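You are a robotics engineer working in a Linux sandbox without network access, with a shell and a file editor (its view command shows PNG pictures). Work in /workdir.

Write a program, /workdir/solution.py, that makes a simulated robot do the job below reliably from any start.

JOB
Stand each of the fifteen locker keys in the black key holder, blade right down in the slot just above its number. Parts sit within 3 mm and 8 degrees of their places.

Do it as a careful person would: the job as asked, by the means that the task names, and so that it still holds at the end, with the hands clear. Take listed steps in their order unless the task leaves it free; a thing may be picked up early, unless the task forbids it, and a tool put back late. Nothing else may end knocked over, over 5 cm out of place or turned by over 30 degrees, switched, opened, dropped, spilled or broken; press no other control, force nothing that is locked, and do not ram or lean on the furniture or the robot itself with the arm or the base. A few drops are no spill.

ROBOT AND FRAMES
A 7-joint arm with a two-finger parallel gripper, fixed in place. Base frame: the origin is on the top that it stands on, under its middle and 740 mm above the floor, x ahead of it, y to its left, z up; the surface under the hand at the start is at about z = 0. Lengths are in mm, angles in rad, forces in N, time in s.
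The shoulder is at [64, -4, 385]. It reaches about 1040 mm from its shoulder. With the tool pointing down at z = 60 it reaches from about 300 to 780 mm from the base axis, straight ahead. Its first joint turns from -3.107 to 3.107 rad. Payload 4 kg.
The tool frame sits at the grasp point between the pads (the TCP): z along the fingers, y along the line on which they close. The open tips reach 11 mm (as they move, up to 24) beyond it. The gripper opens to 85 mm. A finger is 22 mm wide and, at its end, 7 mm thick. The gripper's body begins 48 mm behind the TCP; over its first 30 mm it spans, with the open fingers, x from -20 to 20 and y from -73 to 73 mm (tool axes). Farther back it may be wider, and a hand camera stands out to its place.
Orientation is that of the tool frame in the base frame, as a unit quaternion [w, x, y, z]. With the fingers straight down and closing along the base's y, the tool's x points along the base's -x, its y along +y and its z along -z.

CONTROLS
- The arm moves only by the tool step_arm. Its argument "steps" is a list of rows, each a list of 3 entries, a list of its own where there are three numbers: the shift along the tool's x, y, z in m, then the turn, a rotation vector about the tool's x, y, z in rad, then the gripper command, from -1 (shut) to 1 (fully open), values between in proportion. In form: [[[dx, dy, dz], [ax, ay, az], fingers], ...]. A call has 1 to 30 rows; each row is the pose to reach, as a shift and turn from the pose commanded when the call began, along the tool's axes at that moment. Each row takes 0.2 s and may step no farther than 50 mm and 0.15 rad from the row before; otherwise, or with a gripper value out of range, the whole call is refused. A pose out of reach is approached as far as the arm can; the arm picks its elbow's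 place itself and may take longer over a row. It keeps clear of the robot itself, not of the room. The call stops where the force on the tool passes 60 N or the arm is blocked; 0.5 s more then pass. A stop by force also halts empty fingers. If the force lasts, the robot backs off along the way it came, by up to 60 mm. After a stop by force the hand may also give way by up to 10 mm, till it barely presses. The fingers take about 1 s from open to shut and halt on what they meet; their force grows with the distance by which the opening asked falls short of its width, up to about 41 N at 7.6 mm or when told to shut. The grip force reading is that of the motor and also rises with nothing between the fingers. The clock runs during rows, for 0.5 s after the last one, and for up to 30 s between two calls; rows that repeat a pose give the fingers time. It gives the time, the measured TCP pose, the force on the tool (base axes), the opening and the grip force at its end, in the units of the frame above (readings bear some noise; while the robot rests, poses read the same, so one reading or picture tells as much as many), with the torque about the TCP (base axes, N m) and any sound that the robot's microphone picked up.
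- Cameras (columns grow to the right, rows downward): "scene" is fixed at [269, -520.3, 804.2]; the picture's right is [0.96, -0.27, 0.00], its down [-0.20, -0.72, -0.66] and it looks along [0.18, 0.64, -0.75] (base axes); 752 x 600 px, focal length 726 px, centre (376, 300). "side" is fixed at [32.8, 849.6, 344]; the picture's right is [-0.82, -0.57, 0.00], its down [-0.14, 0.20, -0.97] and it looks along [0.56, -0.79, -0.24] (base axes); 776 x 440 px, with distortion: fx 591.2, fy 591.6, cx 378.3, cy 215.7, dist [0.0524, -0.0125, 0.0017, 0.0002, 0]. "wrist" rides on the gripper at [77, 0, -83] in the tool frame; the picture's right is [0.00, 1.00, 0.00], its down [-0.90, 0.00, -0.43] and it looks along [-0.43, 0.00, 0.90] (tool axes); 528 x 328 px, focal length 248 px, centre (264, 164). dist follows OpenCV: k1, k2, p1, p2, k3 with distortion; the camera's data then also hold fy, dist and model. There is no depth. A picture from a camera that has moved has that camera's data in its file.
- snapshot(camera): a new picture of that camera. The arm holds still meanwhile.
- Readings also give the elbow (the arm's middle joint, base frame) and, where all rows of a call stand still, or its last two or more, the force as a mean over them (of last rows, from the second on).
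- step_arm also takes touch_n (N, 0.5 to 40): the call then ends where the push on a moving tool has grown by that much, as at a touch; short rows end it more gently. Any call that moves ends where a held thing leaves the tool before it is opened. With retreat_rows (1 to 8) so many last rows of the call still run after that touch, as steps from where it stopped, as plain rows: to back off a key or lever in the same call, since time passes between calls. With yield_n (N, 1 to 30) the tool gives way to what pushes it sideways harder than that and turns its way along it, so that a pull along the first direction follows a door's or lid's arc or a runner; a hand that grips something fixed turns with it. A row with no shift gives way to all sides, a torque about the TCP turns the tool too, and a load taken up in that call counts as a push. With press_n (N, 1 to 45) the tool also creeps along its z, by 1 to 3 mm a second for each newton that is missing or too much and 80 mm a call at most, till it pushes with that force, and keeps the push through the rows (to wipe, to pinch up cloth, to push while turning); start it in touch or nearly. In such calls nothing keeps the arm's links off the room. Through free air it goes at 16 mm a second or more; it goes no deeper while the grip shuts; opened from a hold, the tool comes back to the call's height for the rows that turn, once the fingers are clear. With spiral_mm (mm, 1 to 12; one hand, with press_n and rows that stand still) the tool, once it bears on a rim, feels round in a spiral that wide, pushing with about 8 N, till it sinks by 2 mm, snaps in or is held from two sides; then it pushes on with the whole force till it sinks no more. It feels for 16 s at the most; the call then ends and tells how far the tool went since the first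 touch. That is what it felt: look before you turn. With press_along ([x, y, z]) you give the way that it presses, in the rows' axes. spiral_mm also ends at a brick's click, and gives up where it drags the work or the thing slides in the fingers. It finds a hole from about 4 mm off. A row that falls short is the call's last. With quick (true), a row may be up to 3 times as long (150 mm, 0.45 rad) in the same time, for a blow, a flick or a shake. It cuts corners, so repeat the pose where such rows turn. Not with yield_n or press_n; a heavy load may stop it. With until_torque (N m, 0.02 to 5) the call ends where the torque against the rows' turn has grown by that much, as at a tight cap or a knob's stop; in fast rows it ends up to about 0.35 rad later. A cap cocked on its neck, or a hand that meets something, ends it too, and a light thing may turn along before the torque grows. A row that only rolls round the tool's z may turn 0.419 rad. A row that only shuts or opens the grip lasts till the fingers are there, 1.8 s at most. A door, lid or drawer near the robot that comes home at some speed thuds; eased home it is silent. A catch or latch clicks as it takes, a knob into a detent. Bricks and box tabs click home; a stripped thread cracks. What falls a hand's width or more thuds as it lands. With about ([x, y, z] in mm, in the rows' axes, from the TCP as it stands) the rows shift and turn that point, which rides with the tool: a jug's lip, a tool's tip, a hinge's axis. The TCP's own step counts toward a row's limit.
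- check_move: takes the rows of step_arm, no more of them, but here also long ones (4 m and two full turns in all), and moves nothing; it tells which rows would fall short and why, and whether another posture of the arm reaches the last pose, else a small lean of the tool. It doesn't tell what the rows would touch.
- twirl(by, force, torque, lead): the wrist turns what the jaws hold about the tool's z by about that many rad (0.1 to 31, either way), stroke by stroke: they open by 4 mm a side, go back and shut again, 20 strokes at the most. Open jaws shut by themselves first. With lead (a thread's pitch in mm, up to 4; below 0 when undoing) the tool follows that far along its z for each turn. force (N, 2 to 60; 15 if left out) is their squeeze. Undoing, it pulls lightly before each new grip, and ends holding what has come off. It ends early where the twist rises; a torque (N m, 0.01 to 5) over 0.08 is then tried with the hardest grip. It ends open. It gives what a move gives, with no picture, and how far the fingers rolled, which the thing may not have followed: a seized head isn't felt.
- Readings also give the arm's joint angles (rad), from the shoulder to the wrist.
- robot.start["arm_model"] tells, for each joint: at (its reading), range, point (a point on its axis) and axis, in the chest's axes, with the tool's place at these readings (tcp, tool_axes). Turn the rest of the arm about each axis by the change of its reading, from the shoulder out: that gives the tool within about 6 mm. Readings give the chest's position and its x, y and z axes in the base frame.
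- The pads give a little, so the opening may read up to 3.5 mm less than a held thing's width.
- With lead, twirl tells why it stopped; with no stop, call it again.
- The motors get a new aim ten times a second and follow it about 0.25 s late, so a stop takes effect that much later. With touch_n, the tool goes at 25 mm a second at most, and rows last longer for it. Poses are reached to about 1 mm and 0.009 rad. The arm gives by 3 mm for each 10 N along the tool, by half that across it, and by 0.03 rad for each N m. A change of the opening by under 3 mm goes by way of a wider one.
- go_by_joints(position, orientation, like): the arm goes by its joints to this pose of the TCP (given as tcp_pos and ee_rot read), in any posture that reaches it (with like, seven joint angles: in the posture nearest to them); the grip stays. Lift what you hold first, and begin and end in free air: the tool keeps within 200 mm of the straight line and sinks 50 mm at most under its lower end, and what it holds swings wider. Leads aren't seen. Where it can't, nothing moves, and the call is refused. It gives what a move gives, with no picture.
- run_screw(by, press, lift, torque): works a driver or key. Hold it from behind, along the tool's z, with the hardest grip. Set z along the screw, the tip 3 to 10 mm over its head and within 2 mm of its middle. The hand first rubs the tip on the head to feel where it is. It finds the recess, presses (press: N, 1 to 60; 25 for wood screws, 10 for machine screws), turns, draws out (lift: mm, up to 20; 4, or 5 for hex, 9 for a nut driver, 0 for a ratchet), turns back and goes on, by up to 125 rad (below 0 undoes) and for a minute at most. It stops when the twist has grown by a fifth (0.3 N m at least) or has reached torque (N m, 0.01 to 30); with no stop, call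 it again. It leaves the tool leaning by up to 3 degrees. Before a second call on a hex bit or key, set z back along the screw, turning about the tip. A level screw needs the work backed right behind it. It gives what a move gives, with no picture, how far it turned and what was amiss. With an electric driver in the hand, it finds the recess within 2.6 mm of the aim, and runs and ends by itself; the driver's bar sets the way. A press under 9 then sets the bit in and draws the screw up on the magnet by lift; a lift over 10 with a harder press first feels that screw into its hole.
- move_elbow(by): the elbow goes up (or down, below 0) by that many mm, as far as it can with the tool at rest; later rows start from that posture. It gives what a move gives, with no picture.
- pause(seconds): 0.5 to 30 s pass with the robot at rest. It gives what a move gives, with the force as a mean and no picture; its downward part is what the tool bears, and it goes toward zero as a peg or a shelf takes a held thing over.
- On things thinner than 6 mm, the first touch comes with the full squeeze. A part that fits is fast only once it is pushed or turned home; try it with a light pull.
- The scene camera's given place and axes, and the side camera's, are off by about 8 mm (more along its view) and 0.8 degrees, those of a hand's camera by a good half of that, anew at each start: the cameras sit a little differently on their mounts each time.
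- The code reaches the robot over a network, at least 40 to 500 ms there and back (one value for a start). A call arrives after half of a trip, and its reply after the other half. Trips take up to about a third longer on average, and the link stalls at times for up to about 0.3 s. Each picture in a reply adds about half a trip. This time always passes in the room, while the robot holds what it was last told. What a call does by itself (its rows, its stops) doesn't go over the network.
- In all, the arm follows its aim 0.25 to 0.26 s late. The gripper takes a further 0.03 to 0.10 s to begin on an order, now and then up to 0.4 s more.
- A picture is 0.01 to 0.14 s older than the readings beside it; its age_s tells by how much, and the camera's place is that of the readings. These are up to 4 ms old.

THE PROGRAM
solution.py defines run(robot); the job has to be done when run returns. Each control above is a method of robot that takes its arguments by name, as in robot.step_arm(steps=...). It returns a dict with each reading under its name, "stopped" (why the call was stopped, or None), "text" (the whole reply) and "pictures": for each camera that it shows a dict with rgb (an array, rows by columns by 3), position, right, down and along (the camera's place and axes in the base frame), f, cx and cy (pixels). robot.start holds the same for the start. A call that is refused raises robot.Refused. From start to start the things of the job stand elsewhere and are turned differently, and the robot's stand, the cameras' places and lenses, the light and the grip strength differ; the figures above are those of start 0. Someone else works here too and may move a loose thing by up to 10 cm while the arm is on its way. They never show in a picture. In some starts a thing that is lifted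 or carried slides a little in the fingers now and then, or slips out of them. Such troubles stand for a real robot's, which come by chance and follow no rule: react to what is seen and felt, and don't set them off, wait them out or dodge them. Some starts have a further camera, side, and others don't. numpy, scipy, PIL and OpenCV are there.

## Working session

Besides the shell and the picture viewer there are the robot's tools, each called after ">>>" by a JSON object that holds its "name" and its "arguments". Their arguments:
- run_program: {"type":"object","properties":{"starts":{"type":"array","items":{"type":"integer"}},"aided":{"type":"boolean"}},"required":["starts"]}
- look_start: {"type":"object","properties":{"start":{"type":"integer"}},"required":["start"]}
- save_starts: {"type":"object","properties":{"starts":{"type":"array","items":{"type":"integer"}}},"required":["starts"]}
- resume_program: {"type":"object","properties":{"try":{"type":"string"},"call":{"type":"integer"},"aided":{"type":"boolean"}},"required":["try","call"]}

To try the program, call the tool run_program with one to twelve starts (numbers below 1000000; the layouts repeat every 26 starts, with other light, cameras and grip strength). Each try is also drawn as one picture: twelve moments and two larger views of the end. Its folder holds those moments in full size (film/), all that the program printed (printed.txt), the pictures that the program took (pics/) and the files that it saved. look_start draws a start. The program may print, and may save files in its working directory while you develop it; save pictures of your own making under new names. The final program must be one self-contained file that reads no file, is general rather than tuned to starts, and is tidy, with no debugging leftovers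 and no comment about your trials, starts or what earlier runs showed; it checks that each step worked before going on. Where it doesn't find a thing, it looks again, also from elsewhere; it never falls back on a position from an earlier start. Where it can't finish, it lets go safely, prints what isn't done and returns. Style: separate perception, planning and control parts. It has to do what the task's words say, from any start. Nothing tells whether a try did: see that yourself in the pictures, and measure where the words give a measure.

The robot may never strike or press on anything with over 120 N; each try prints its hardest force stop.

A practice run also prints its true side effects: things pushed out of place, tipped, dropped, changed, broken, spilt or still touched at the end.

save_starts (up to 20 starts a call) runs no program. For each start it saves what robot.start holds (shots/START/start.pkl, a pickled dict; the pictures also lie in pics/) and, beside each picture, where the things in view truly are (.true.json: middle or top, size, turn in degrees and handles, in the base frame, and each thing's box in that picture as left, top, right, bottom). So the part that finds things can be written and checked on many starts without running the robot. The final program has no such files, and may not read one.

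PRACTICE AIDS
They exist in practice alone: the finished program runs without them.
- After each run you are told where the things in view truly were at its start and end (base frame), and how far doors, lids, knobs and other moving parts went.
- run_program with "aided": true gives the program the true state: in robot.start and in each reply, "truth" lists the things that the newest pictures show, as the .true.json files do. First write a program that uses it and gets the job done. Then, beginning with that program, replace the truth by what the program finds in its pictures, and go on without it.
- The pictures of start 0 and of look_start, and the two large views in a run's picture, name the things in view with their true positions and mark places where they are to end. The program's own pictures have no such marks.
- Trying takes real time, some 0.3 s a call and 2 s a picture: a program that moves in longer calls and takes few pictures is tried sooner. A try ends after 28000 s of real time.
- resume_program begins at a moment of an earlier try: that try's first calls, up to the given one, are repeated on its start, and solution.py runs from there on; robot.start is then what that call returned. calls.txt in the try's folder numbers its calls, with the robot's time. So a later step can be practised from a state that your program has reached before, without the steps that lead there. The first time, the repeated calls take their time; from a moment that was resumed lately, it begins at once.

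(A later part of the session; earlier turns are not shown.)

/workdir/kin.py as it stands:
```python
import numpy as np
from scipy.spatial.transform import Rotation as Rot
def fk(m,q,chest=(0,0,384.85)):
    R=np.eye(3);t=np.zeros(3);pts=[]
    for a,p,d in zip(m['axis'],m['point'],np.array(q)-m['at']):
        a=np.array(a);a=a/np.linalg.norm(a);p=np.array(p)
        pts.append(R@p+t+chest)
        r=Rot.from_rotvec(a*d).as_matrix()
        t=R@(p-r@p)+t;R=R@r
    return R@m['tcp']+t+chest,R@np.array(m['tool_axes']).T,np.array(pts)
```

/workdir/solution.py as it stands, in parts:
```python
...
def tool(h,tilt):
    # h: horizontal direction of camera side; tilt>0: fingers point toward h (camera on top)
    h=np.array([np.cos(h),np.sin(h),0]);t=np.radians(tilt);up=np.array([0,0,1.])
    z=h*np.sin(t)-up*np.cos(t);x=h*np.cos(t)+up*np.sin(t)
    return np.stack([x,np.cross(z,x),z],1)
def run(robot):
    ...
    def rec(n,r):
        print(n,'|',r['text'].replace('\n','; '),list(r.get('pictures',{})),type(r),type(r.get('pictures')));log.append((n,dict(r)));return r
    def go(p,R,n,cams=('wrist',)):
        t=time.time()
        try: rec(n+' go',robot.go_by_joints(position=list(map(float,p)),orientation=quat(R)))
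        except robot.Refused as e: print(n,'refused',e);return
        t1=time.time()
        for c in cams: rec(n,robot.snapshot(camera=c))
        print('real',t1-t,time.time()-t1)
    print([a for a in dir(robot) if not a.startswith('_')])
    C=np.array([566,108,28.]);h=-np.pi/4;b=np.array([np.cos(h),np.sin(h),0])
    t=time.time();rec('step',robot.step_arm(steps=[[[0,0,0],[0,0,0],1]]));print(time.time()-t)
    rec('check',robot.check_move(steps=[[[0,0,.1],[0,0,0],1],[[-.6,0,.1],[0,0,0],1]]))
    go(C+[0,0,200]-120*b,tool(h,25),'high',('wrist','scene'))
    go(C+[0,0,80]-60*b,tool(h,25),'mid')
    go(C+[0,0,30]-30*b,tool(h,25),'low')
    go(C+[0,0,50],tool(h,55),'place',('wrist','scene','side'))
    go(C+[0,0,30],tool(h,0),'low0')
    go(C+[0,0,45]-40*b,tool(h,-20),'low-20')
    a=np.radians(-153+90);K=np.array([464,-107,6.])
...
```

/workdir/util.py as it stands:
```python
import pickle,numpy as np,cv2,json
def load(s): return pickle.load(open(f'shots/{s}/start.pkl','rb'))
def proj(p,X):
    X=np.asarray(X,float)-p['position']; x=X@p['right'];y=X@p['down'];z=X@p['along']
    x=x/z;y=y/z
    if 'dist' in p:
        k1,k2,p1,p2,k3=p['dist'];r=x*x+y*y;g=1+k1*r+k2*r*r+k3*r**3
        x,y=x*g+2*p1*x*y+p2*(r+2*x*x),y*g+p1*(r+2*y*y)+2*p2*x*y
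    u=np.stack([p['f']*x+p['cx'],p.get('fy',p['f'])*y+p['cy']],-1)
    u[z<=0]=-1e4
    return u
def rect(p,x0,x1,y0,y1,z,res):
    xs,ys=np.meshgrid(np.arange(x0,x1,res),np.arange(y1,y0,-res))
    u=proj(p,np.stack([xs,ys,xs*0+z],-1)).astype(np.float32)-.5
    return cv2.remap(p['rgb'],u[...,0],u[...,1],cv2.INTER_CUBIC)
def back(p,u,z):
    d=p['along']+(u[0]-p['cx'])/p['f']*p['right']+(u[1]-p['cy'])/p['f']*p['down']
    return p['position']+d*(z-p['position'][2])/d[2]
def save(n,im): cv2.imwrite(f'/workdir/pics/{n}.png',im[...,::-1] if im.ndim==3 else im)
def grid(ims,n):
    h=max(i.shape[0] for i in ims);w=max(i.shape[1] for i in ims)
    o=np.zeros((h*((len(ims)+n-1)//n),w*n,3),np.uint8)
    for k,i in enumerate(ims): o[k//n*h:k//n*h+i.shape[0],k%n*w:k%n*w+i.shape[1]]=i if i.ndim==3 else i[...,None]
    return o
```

View /workdir/pics/a.png

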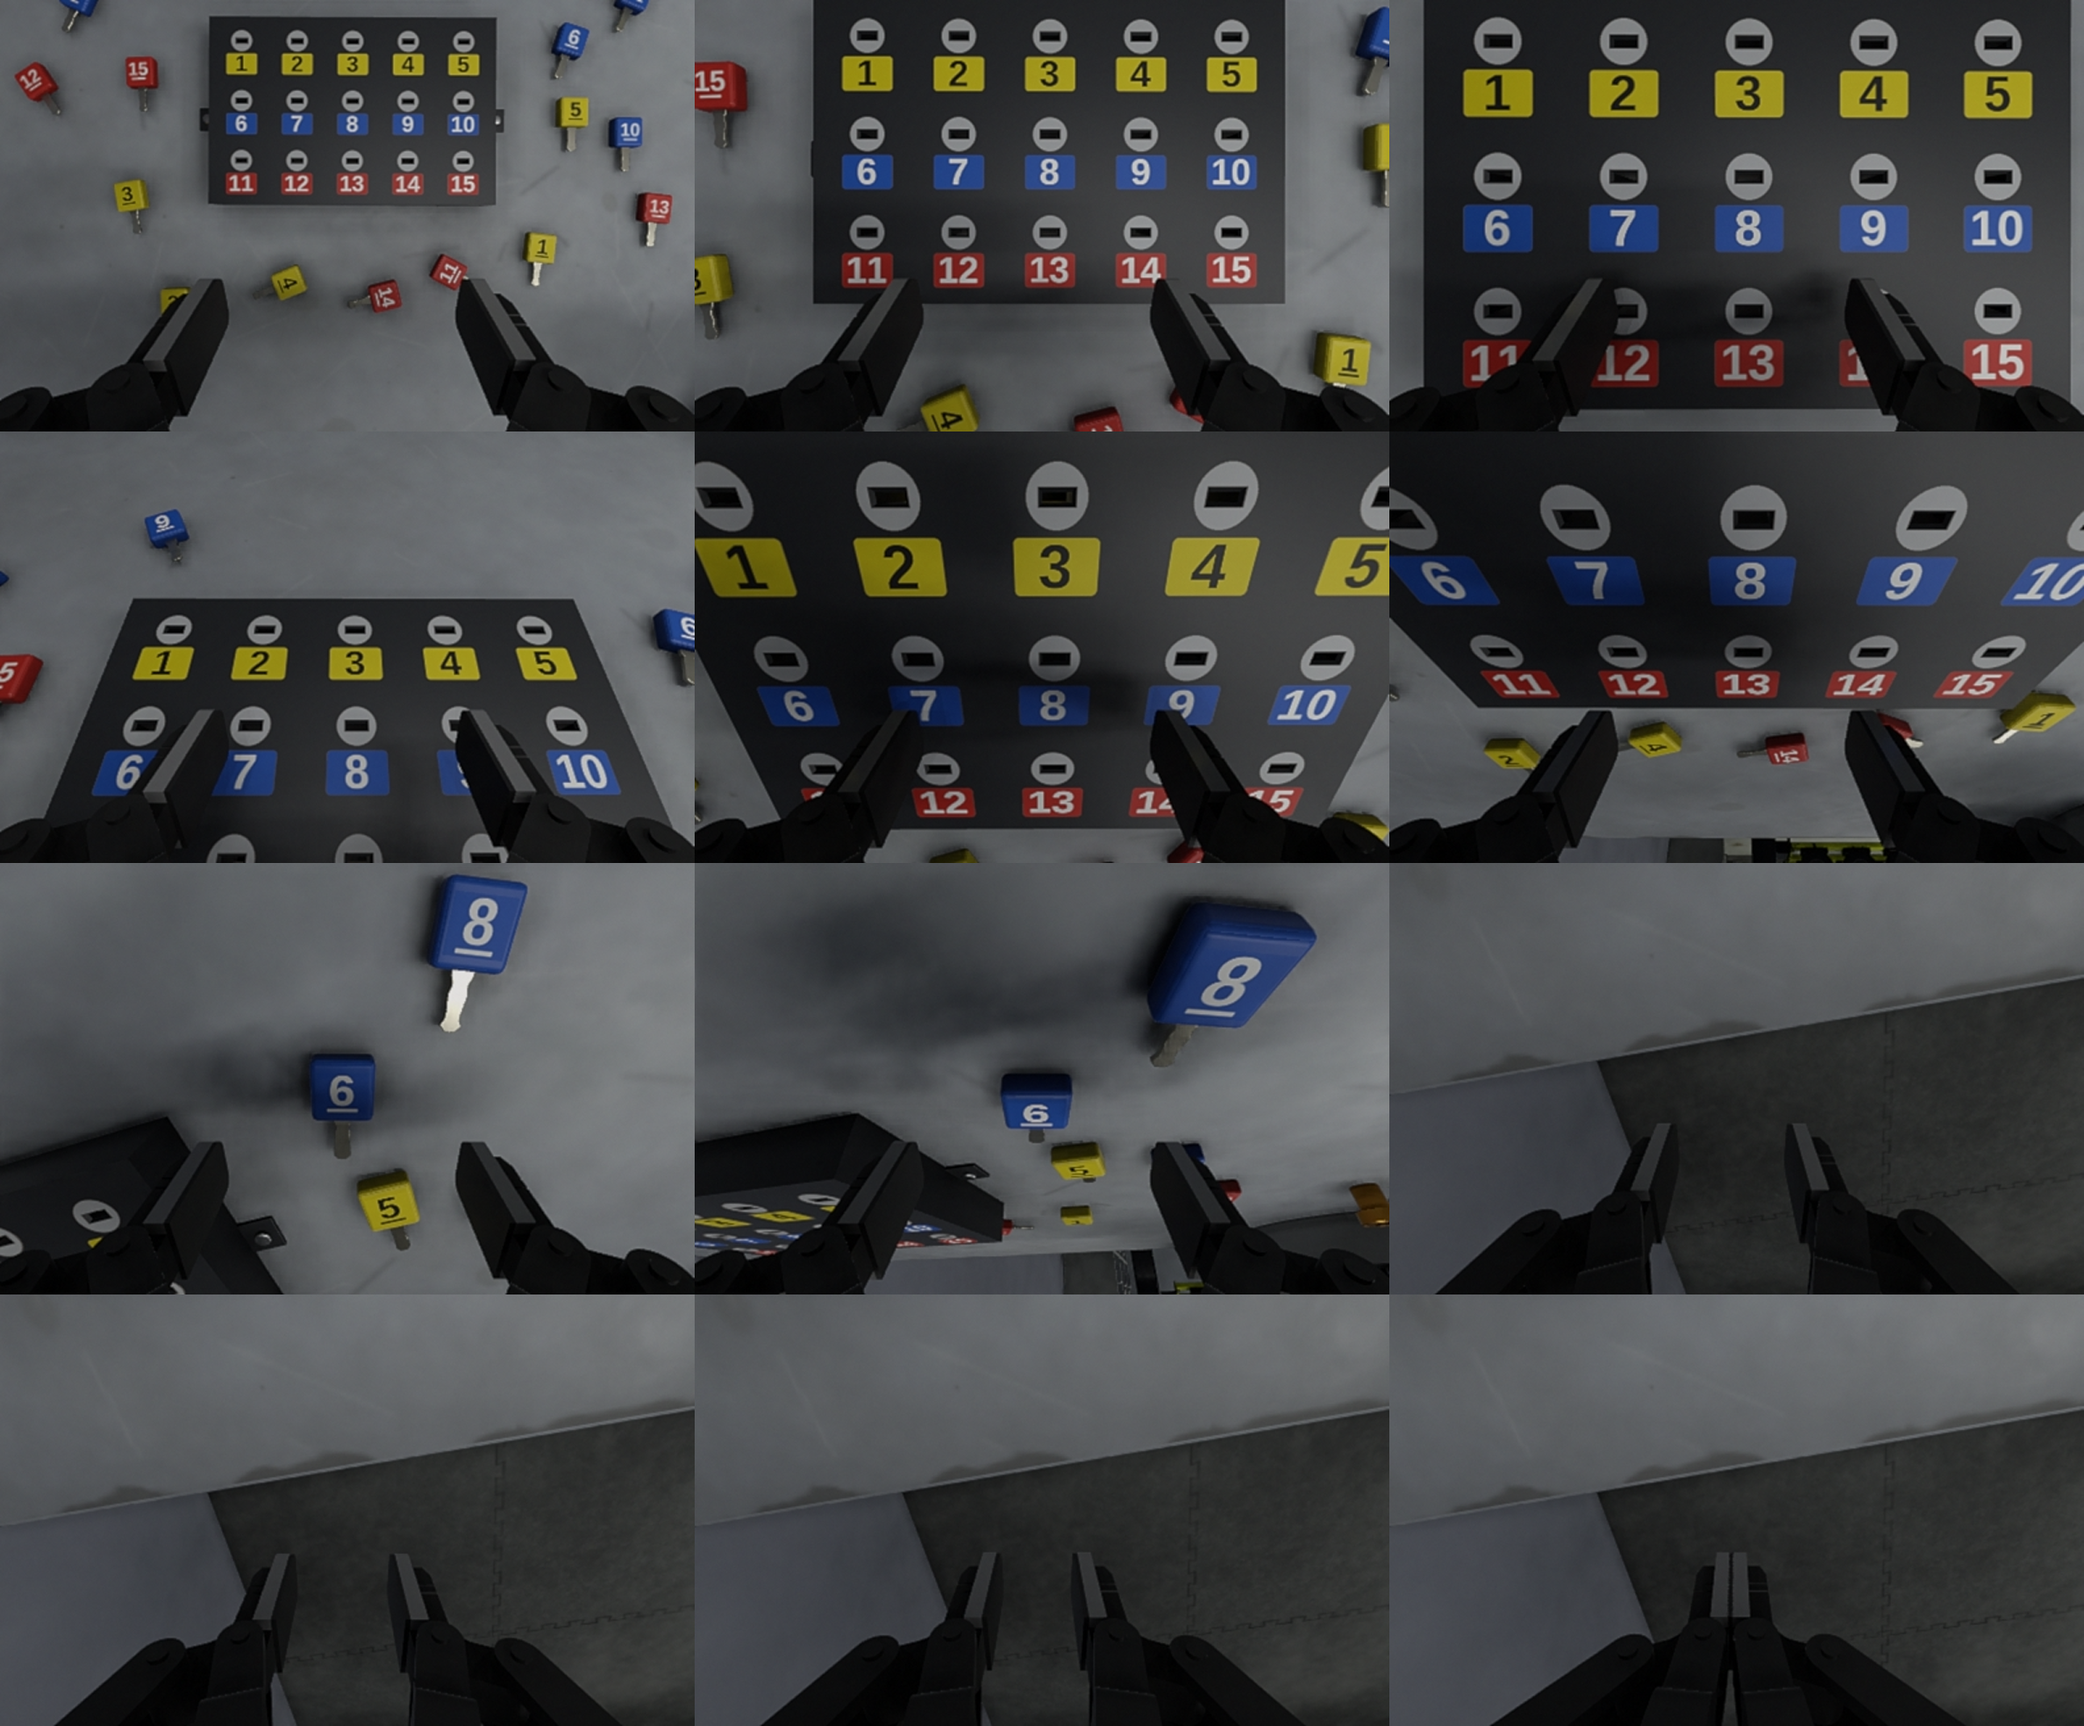

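```bash
cd /workdir; python3 - <<'E'
s=open('solution.py').read()
i=s.index("    t=time.time();rec('step'")
s=s[:i]+'''    S=np.array([32.8,849.6,344])+560*np.array([.5554,-.7948,-.2445])
    hs=np.arctan2(-.5728,-.8197)
    al=np.array([.5554,-.7948,-.2445]);ri=np.array([-.8197,-.5728,0]);dn=np.cross(al,ri)
    S=S+dn*150
    rec('grip',robot.step_arm(steps=[[[0,0,0],[0,0,0],-.34]]))
    go(S,np.stack([ri,np.cross(dn,ri),dn],1),'profile',('side',))
    go(S,np.stack([al,np.cross(dn,al),dn],1),'back',('side',))
    rec('grip',robot.step_arm(steps=[[[0,0,0],[0,0,0],.1]]))
    rec('back47',robot.snapshot(camera='side'))
    rec('grip',robot.step_arm(steps=[[[0,0,0],[0,0,0],1]]))
    rec('back85',robot.snapshot(camera='side'))
    rec('up',robot.step_arm(steps=[[[0,0,-.04*k],[0,0,0],1] for k in range(1,6)]))
    l=np.array([-b[1],b[0],0])
    def look(n,dh,tilt,dist,roll=0):
        R=tool(h+np.radians(dh),tilt); R=Rot.from_rotvec(b*np.radians(roll)).as_matrix()@R
        cam=C-R@np.array([-.43,0,.903])*dist+R@np.array([-.9,0,-.43])*dist*.2
        go(cam-R@np.array([77,0,-83]),R,n,())
        rec(n+' pause',robot.pause(seconds=.5))
        rec(n,robot.snapshot(camera='wrist'))
    look('c0',0,25,300)
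    look('c1',0,25,190)
    look('c2',50,25,200)
    look('c3',-50,25,200)
    look('c4',0,55,200)
    look('c5',0,-5,200)
    look('c6',0,25,200,25)
    look('c7',0,25,200,-25)
    look('c8',0,25,150)
    for k in range(3):
        rec('c8 pause',robot.pause(seconds=.5))
        rec('c8',robot.snapshot(camera='wrist'))
    pickle.dump(log,open('log.pkl','wb'))
'''
open('solution.py','w').write(s)
E
```

```text
(no output)
```

>>> {"name": "run_program", "arguments": {"starts": [0], "aided": true}}

```text
start 0: the program ran to its end; ended at 67 s after 43 calls; force stops 0; side effects: none; picture: runs/005_start0/film.png
truly, at the start (base frame, mm): locker one key middle [335.0, 61.0, 6.0], turned -141.0 degrees; locker two key middle [554.0, 361.0, 6.0], turned -133.0 degrees; locker three key middle [663.0, 316.0, 6.0], turned -125.0 degrees; locker four key middle [502.0, 268.0, 6.0], turned 157.0 degrees; locker five key middle [408.0, -60.0, 6.0], turned -136.0 degrees; locker six key middle [464.0, -107.0, 6.0], turned -153.0 degrees; locker seven key middle [848.0, 214.0, 6.0], turned -159.0 degrees; locker eight key middle [452.0, -186.0, 6.0], turned -159.0 degrees; locker nine key middle [793.0, 79.0, 6.0], turned -108.0 degrees; locker ten key middle [355.0, -85.0, 6.0], turned -135.0 degrees; locker eleven key middle [379.0, 131.0, 6.0], turned -73.0 degrees; locker twelve key middle [810.0, 298.0, 6.0], turned -101.0 degrees; locker thirteen key middle [281.0, -50.0, 6.0], turned -141.0 degrees; locker fourteen key middle [425.0, 208.0, 6.0], turned 149.0 degrees; locker fifteen key middle [744.0, 221.0, 6.0], turned -133.0 degrees
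truly, at the end (base frame, mm): locker one key middle [335.0, 61.0, 6.0], turned -141.0 degrees; locker two key middle [554.0, 361.0, 6.0], turned -133.0 degrees; locker three key middle [663.0, 316.0, 6.0], turned -125.0 degrees; locker four key middle [502.0, 268.0, 6.0], turned 157.0 degrees; locker five key middle [408.0, -60.0, 6.0], turned -136.0 degrees; locker six key middle [464.0, -107.0, 6.0], turned -153.0 degrees; locker seven key middle [848.0, 214.0, 6.0], turned -159.0 degrees; locker eight key middle [452.0, -186.0, 6.0], turned -159.0 degrees; locker nine key middle [793.0, 79.0, 6.0], turned -108.0 degrees; locker ten key middle [355.0, -85.0, 6.0], turned -135.0 degrees; locker eleven key middle [379.0, 131.0, 6.0], turned -73.0 degrees; locker twelve key middle [810.0, 298.0, 6.0], turned -101.0 degrees; locker thirteen key middle [281.0, -50.0, 6.0], turned -141.0 degrees; locker fourteen key middle [425.0, 208.0, 6.0], turned 149.0 degrees; locker fifteen key middle [744.0, 221.0, 6.0], turned -133.0 degrees; brass bush middle [181.0, -110.0, 14.0], turned -135.0 degrees
lass 'dict'> <class 'dict'>
c8 go | time: 62.4; tcp_pos: [521.1, 152.8, 70.4]; ee_rot: [0.084, 0.902, -0.374, 0.201]; ft_force: [-0.7, 0.1, 1.0]; torque: [0.04, -0.02, 0.01]; gripper_width: 85.1; grasp_force: 0.1; joint angles: [0.23, 1.005, -0.545, 1.859, -1.73, -0.892, 0.588]; elbow: [406.0, 75.7, 614.1]; chest position: [-0.1, -0.1, 384.9]; chest axes: [[1.0, 0.0, 0.0], [0.0, 1.0, 0.0], [0.0, 0.0, 1.0]] [] <class 'dict'> <class 'dict'>
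real 0.8945472240447998 1.6689300537109375e-06
c8 pause | time: 63.5; tcp_pos: [521.1, 152.9, 70.2]; ee_rot: [0.084, 0.902, -0.374, 0.201]; ft_force: [0.4, 0.5, 0.4]; mean force: [-0.12, 0.24, 0.14]; torque: [-0.01, -0.01, -0.01]; gripper_width: 85.1; grasp_force: 0.1; joint angles: [0.23, 1.007, -0.546, 1.857, -1.731, -0.892, 0.59]; elbow: [406.0, 75.7, 614.1]; chest position: [-0.1, -0.1, 384.9]; chest axes: [[1.0, 0.0, 0.0], [0.0, 1.0, 0.0], [0.0, 0.0, 1.0]] [] <class 'dict'> <class 'dict'>
c8 | taken ['wrist'] <class 'dict'> <class 'dict'>
c8 pause | time: 64.8; tcp_pos: [521.2, 152.9, 70.3]; ee_rot: [0.084, 0.902, -0.374, 0.201]; ft_force: [-0.3, 0.0, -1.2]; mean force: [-0.44, -0.04, 0.0]; torque: [0.0, -0.02, 0.04]; gripper_width: 85.1; grasp_force: 0.1; joint angles: [0.23, 1.005, -0.546, 1.857, -1.731, -0.892, 0.59]; elbow: [406.0, 75.7, 614.1]; chest position: [-0.1, -0.1, 384.9]; chest axes: [[1.0, 0.0, 0.0], [0.0, 1.0, 0.0], [0.0, 0.0, 1.0]] [] <class 'dict'> <class 'dict'>
c8 | taken ['wrist'] <class 'dict'> <class 'dict'>
c8 pause | time: 66.0; tcp_pos: [521.2, 152.9, 70.3]; ee_rot: [0.084, 0.902, -0.374, 0.201]; ft_force: [-0.7, -0.2, 0.4]; mean force: [-0.02, -0.24, 0.13]; torque: [0.0, -0.03, -0.02]; gripper_width: 85.1; grasp_force: 0.0; joint angles: [0.23, 1.005, -0.546, 1.857, -1.731, -0.892, 0.59]; elbow: [406.0, 75.7, 614.1]; chest position: [-0.1, -0.1, 384.9]; chest axes: [[1.0, 0.0, 0.0], [0.0, 1.0, 0.0], [0.0, 0.0, 1.0]] [] <class 'dict'> <class 'dict'>
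c8 | taken ['wrist'] <class 'dict'> <class 'dict'>
c8 pause | time: 67.3; tcp_pos: [521.2, 152.9, 70.3]; ee_rot: [0.084, 0.902, -0.374, 0.201]; ft_force: [0.0, -0.6, 0.0]; mean force: [-0.07, 0.1, 0.15]; torque: [-0.01, 0.03, 0.02]; gripper_width: 85.1; grasp_force: 0.2; joint angles: [0.23, 1.005, -0.546, 1.857, -1.731, -0.892, 0.59]; elbow: [406.0, 75.7, 614.1]; chest position: [-0.1, -0.1, 384.9]; chest axes: [[1.0, 0.0, 0.0], [0.0, 1.0, 0.0], [0.0, 0.0, 1.0]] [] <class 'dict'> <class 'dict'>
c8 | taken ['wrist'] <class 'dict'> <class 'dict'>
```

```bash
cd /workdir; grep -E "refused|stopped" runs/005_start0/printed.txt | cut -c1-200; python3 -c "
from util import *
from kin import *
np.set_printoptions(precision=3,suppress=True,linewidth=150)
L=pickle.load(open('runs/005_start0/log.pkl','rb'))
ims=[];m=load(0)['arm_model']
for n,r in L:
    if 'tcp_pos' in r:
        q=r['ee_rot'];R=Rot.from_quat(q[1:]+q[:1]).as_matrix();P=np.array(r['tcp_pos']);J=r['joint angles']
    if 'wrist' in r['pictures']:
        w=r['pictures']['wrist'];pf,Rf,_=fk(m,J);print(n,R.T@(w['position']-P),R.T@w['along'],R.T@w['right'],w['position'],pf-P,Rot.from_matrix(Rf@R.T).as_rotvec())
    if 'side' in r['pictures']:
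        p=r['pictures']['side'];ax=R[:,0] if n=='profile' else R[:,1]
        k=4
        a,z=np.meshgrid(np.arange(-80,120,1/k),np.arange(-330,40,1/k))
        if n!='profile': a,z=np.meshgrid(np.arange(-80,80,1/k),np.arange(-140,40,1/k))
        u=proj(p,P+a[...,None]*ax+z[...,None]*R[:,2]).astype(np.float32)-.5
        im=cv2.remap(p['rgb'],u[...,0],u[...,1],cv2.INTER_CUBIC); im=(255*(im/255)**.55).astype(np.uint8)
        for v in range(-80,121,20): x=int((v-a[0,0])*k);cv2.line(im,(x,0),(x,2000),(0,255,0),1);cv2.putText(im,str(v),(x,12),0,.45,(255,0,0))
        for v in range(-320,41,20): x=int((v-z[0,0])*k);cv2.line(im,(0,x),(2000,x),(0,255,0),1);cv2.putText(im,str(v),(0,x),0,.45,(255,0,0))
        ims.append(im)
b=grid(ims[1:3],1)
save('a',grid([ims[0],b],2))
"
```

```text
c0 [ 77.179  -0.255 -82.573] [-0.43  -0.     0.903] [0.002 1.    0.001] [525.9 148.8 328.1] [-0.163  0.4    0.034] [-0.001 -0.     0.   ]
c1 [ 77.311  -0.186 -82.419] [-0.431 -0.001  0.902] [0.003 1.    0.002] [541.2 133.5 218.1] [0.253 0.276 0.225] [0.001 0.    0.002]
c2 [ 76.972   0.197 -82.51 ] [-0.429 -0.002  0.903] [0.001 1.    0.003] [528.7 104.4 228.2] [-0.299  0.346 -0.173] [ 0.002 -0.001 -0.001]
c3 [ 76.907  -0.521 -83.073] [-0.431 -0.     0.902] [0.002 1.    0.001] [570.  145.9 228.3] [-0.501  0.173 -0.067] [-0.     0.001 -0.002]
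c4 [ 77.102  -0.218 -82.525] [-0.429 -0.001  0.903] [0.    1.    0.001] [472.6 202.5 182.1] [ 0.146 -0.281  0.356] [-0.    -0.001 -0.003]
c5 [ 77.452  -0.213 -82.719] [-0.431  0.001  0.902] [0.002 1.    0.001] [613.9  60.3 220.4] [ 0.492 -0.965 -0.106] [ 0.001  0.001 -0.001]
c6 [ 77.07   -0.067 -82.608] [-0.431 -0.001  0.903] [0.002 1.    0.002] [480.3  74.6 208.9] [0.373 0.12  0.05 ] [-0.001 -0.001  0.   ]
c7 [ 77.147  -0.299 -82.902] [-0.428 -0.001  0.904] [0.001 1.    0.001] [599.1 195.  209.6] [ 0.105 -0.142  0.152] [-0.    -0.    -0.001]
c8 [ 77.267  -0.331 -82.701] [-0.43   0.     0.903] [0.002 1.    0.001] [546.  128.6 177.9] [ 0.015 -0.006 -0.305] [-0.     0.001 -0.001]
c8 [ 77.161  -0.26  -82.641] [-0.429  0.     0.903] [0.002 1.    0.001] [546.  128.6 177.9] [0.528 0.137 0.564] [ 0.    -0.001 -0.001]
c8 [ 77.161  -0.26  -82.641] [-0.429  0.     0.903] [0.002 1.    0.001] [546.  128.6 177.9] [0.528 0.137 0.564] [ 0.    -0.001 -0.001]
c8 [ 77.161  -0.26  -82.641] [-0.429  0.     0.903] [0.002 1.    0.001] [546.  128.6 177.9] [0.528 0.137 0.564] [ 0.    -0.001 -0.001]
```

View /workdir/pics/a.png

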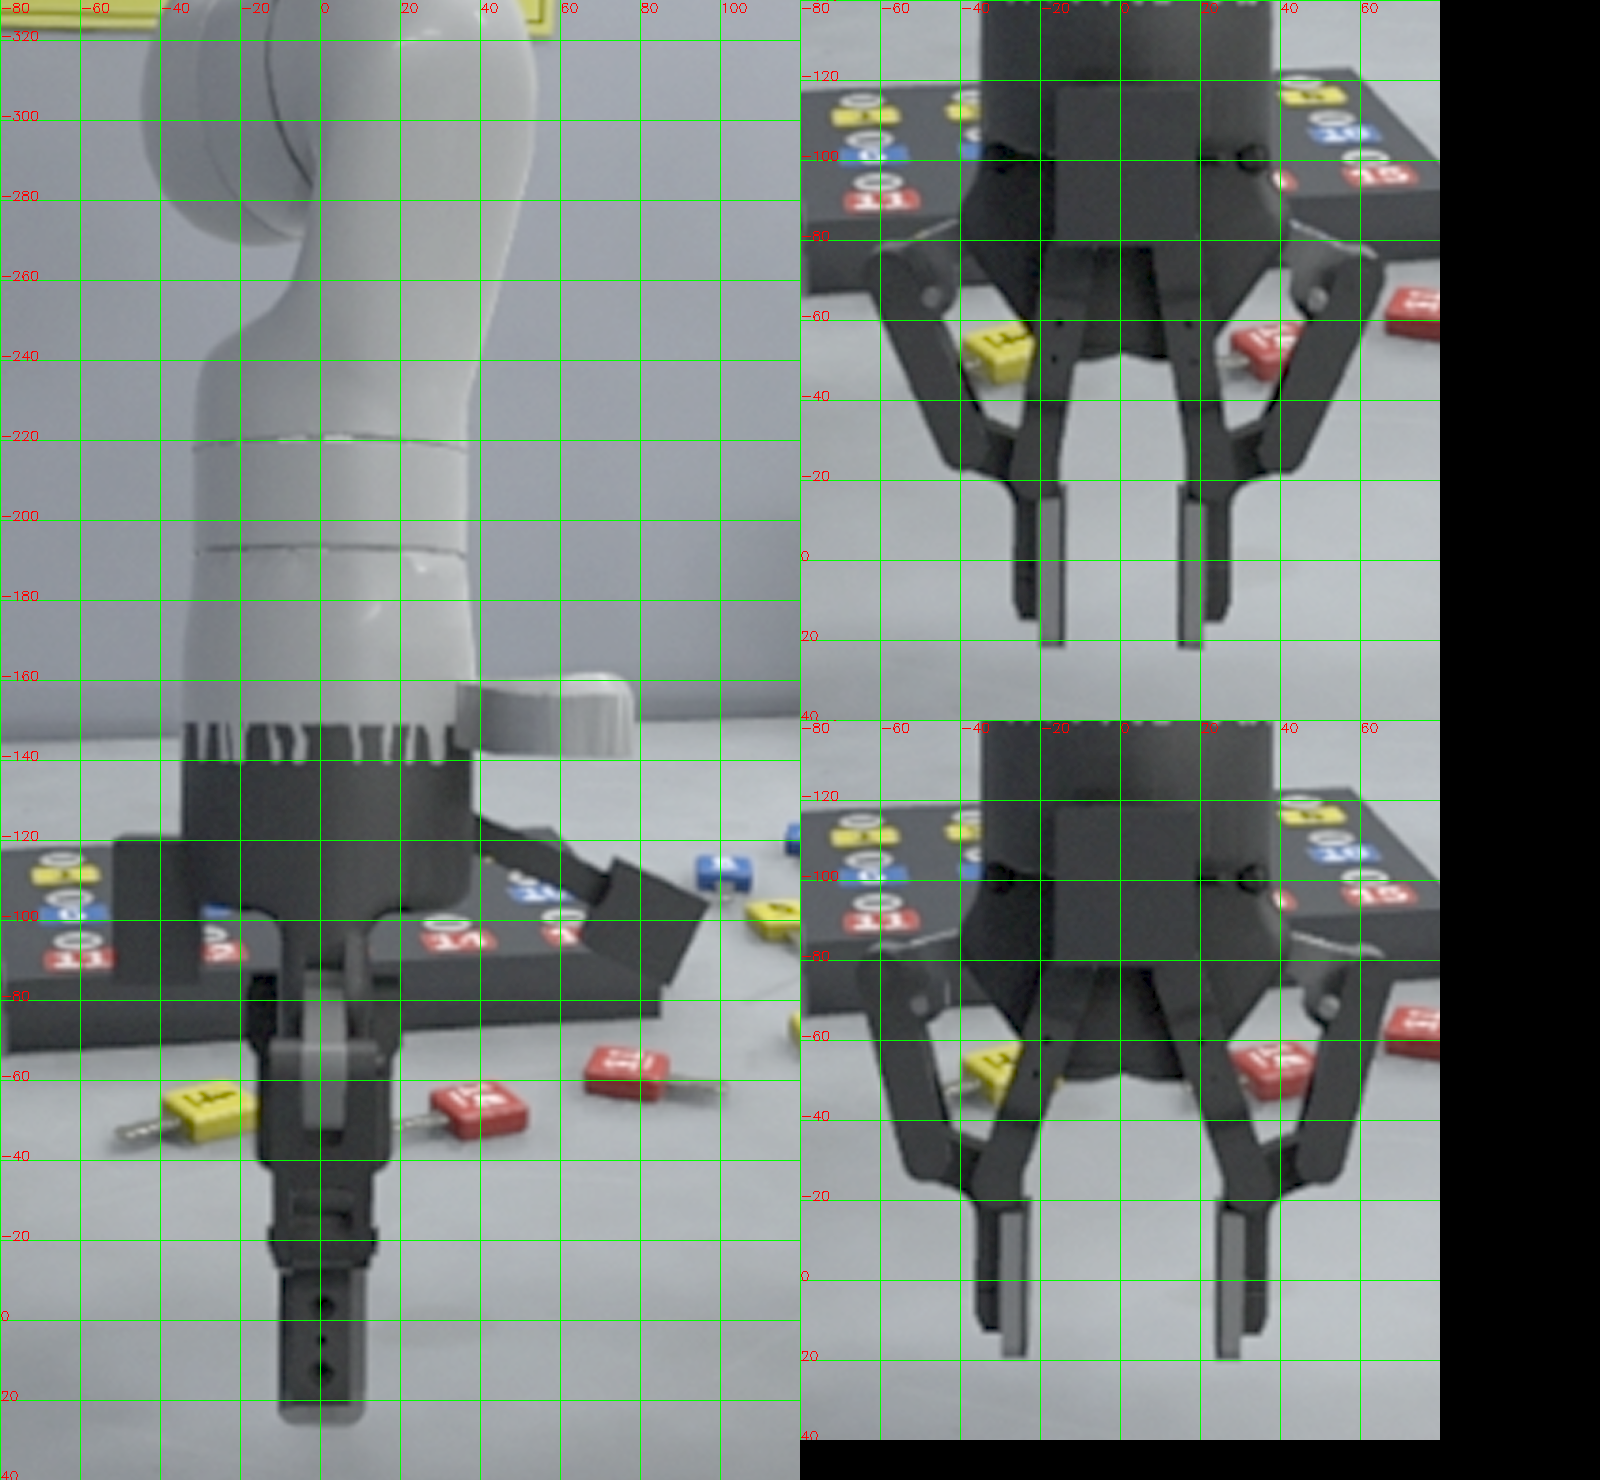

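```bash
cd /workdir; cat > cal.py <<'E'
from util import *
from kin import *
from scipy.optimize import least_squares
np.set_printoptions(precision=3,suppress=True,linewidth=150)
L=pickle.load(open('runs/005_start0/log.pkl','rb'))
V=[];m=load(0)['arm_model']
for n,r in L:
    if 'tcp_pos' in r:
        q=r['ee_rot'];R=Rot.from_quat(q[1:]+q[:1]).as_matrix();P=np.array(r['tcp_pos']);J=r['joint angles']
    if 'wrist' in r['pictures']: V.append((r['pictures']['wrist'],P,R,J))
V=V[:9]
A=np.radians(25.5);RC=np.array([[0,1,0],[-np.cos(A),0,-np.sin(A)],[-np.sin(A),0,np.cos(A)]]).T;PC=np.array([76.9,0,-82.8])
def cam(v,x,mode):
    w,P,R,J=v
    if mode=='fk': P,R,_=fk(m,J)
    if mode=='cam': p=w['position'];M=np.stack([w['right'],w['down'],w['along']],1)
    else: p=P+R@PC;M=R@RC
    p=p+M@x[6:9];M=M@Rot.from_rotvec(x[9:12]).as_matrix()
    return dict(w,position=p,right=M[:,0],down=M[:,1],along=M[:,2],f=w['f']+x[12],cx=w['cx']+x[13],cy=w['cy']+x[14],dist=[x[15],0,0,0,0])
def frame(x):
    b=np.array([np.cos(x[3]),np.sin(x[3]),0]);r=np.array([b[1],-b[0],0]);return x[:3],r,b
def slots(x):
    C,r,b=frame(x);return np.array([C+r*(k%5-2)*x[4]+b*(1-k//5)*x[5] for k in range(15)])
x=np.array([566,108,28,-np.pi/4,53,57]+[0]*10,float)
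k=4;g=np.arange(-15*k,15*k+1)/k;a,b_=np.meshgrid(g,-g)
T=((np.hypot(a,b_)<10)&~((abs(a)<6)&(abs(b_)<2.8))).astype(np.float32);T=cv2.GaussianBlur(T,(0,0),2)[14:-14,14:-14]
for it in range(3):
    obs=[];C,r,b=frame(x)
    for i,v in enumerate(V):
        c=cam(v,x,'cam');gr=c['rgb'].min(2).astype(np.float32)
        g=np.arange(-20*k,20*k+1)/k;a,b_=np.meshgrid(g,-g)
        for j,S in enumerate(slots(x)):
            u=proj(c,S+a[...,None]*r+b_[...,None]*b).astype(np.float32)-.5
            im=cv2.remap(gr,u[...,0],u[...,1],cv2.INTER_LINEAR)
            s=cv2.matchTemplate(im,T,cv2.TM_CCOEFF_NORMED);_,mx,_,(px,py)=cv2.minMaxLoc(s)
            if mx>.93 and 0<px<len(s)-1 and 0<py<len(s)-1:
                dx=.5*(s[py,px-1]-s[py,px+1])/(s[py,px-1]+s[py,px+1]-2*mx);dy=.5*(s[py-1,px]-s[py+1,px])/(s[py-1,px]+s[py+1,px]-2*mx)
                h=(len(s)-1)/2
                obs.append((i,j,proj(c,(S+r*(px+dx-h)/k-b*(py+dy-h)/k)[None])[0]))
    def res(y,mode,free):
        z=x.copy();z[free]=y;S=slots(z);U=[proj(cam(v,z,mode),S) for v in V]
        return np.concatenate([U[i][j]-u for i,j,u in obs])
    f=list(range(12));s=least_squares(res,x[f],args=('cam',f),loss='soft_l1',f_scale=.3);x[f]=s.x;print(len(obs),x,s.fun.std())
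for mode in ('cam','tcp','fk'):
  for f in (list(range(12)),list(range(13)),list(range(16))):
    s=least_squares(res,x[f],args=(mode,f),loss='soft_l1',f_scale=.3);print(mode,s.x,s.fun.std(),np.median(abs(s.fun)))
pickle.dump(x,open('cal0.pkl','wb'))
C,r,b=frame(x);k=6
a,b_=np.meshgrid(np.arange(-170*k,170*k)/k,-np.arange(-90*k,110*k)/k)
ims=[]
for v in (V[1],V[0],V[8]):
    c=cam(v,x,'cam');u=proj(c,C+a[...,None]*r+b_[...,None]*b).astype(np.float32)-.5
    ims.append(cv2.remap(c['rgb'],u[...,0],u[...,1],cv2.INTER_CUBIC))
im=ims[0];im=(255*(im/255)**.7).astype(np.uint8)
for v in range(-160,170,10): cv2.line(im,((v+170)*k,0),((v+170)*k,3000),(0,110,0),1);cv2.putText(im,str(v),((v+170)*k,12),0,.45,(255,0,0))
for v in range(-80,110,10): cv2.line(im,(0,(v+90)*k),(3000,(v+90)*k),(0,110,0),1);cv2.putText(im,str(-v),(0,(v+90)*k),0,.45,(255,0,0))
save('a',im)
E
python3 cal.py
```

```text
Traceback (most recent call last):
  File "/workdir/cal.py", line 43, in <module>
    f=list(range(12));s=least_squares(res,x[f],args=('cam',f),loss='soft_l1',f_scale=.3);x[f]=s.x;print(len(obs),x,s.fun.std())
                        ~~~~~~~~~~~~~^^^^^^^^^^^^^^^^^^^^^^^^^^^^^^^^^^^^^^^^^^^^^^^^^^^
  File "/workdir/cal.py", line 42, in res
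    return np.concatenate([U[i][j]-u for i,j,u in obs])
           ~~~~~~~~~~~~~~^^^^^^^^^^^^^^^^^^^^^^^^^^^^^^
ValueError: need at least one array to concatenate
```

View /workdir/pics/a.png

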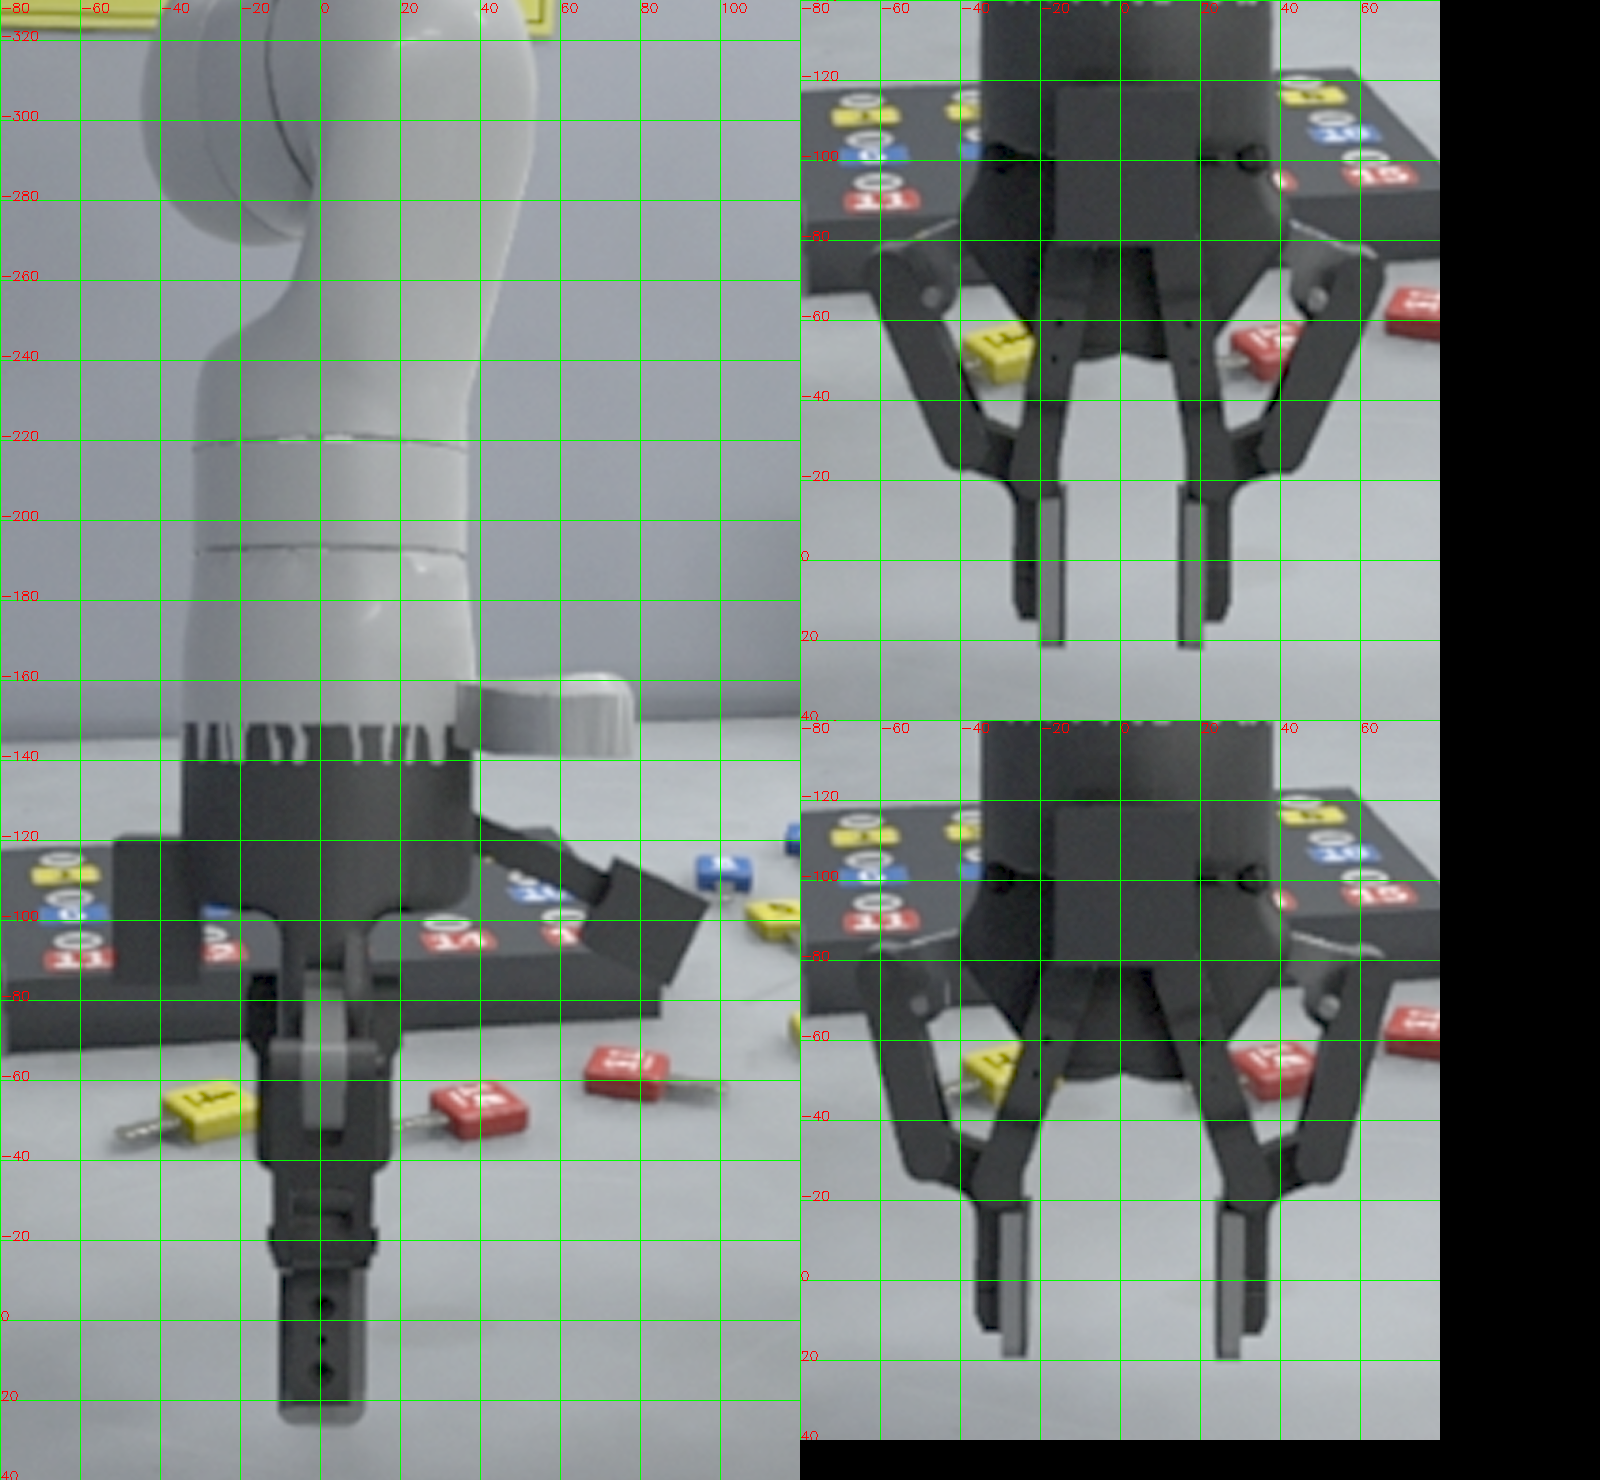

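```bash
cd /workdir; sed -i 's/if mx>.93 and/if it==2 and i<2: print(round(mx,2),end=" ")\n            if mx>.75 and/; s/np.arange(-20\*k,20\*k+1)/np.arange(-26*k,26*k+1)/' cal.py; python3 cal.py
```

```text
Traceback (most recent call last):
  File "/workdir/cal.py", line 44, in <module>
    f=list(range(12));s=least_squares(res,x[f],args=('cam',f),loss='soft_l1',f_scale=.3);x[f]=s.x;print(len(obs),x,s.fun.std())
                        ~~~~~~~~~~~~~^^^^^^^^^^^^^^^^^^^^^^^^^^^^^^^^^^^^^^^^^^^^^^^^^^^
  File "/workdir/cal.py", line 43, in res
    return np.concatenate([U[i][j]-u for i,j,u in obs])
           ~~~~~~~~~~~~~~^^^^^^^^^^^^^^^^^^^^^^^^^^^^^^
ValueError: need at least one array to concatenate
```

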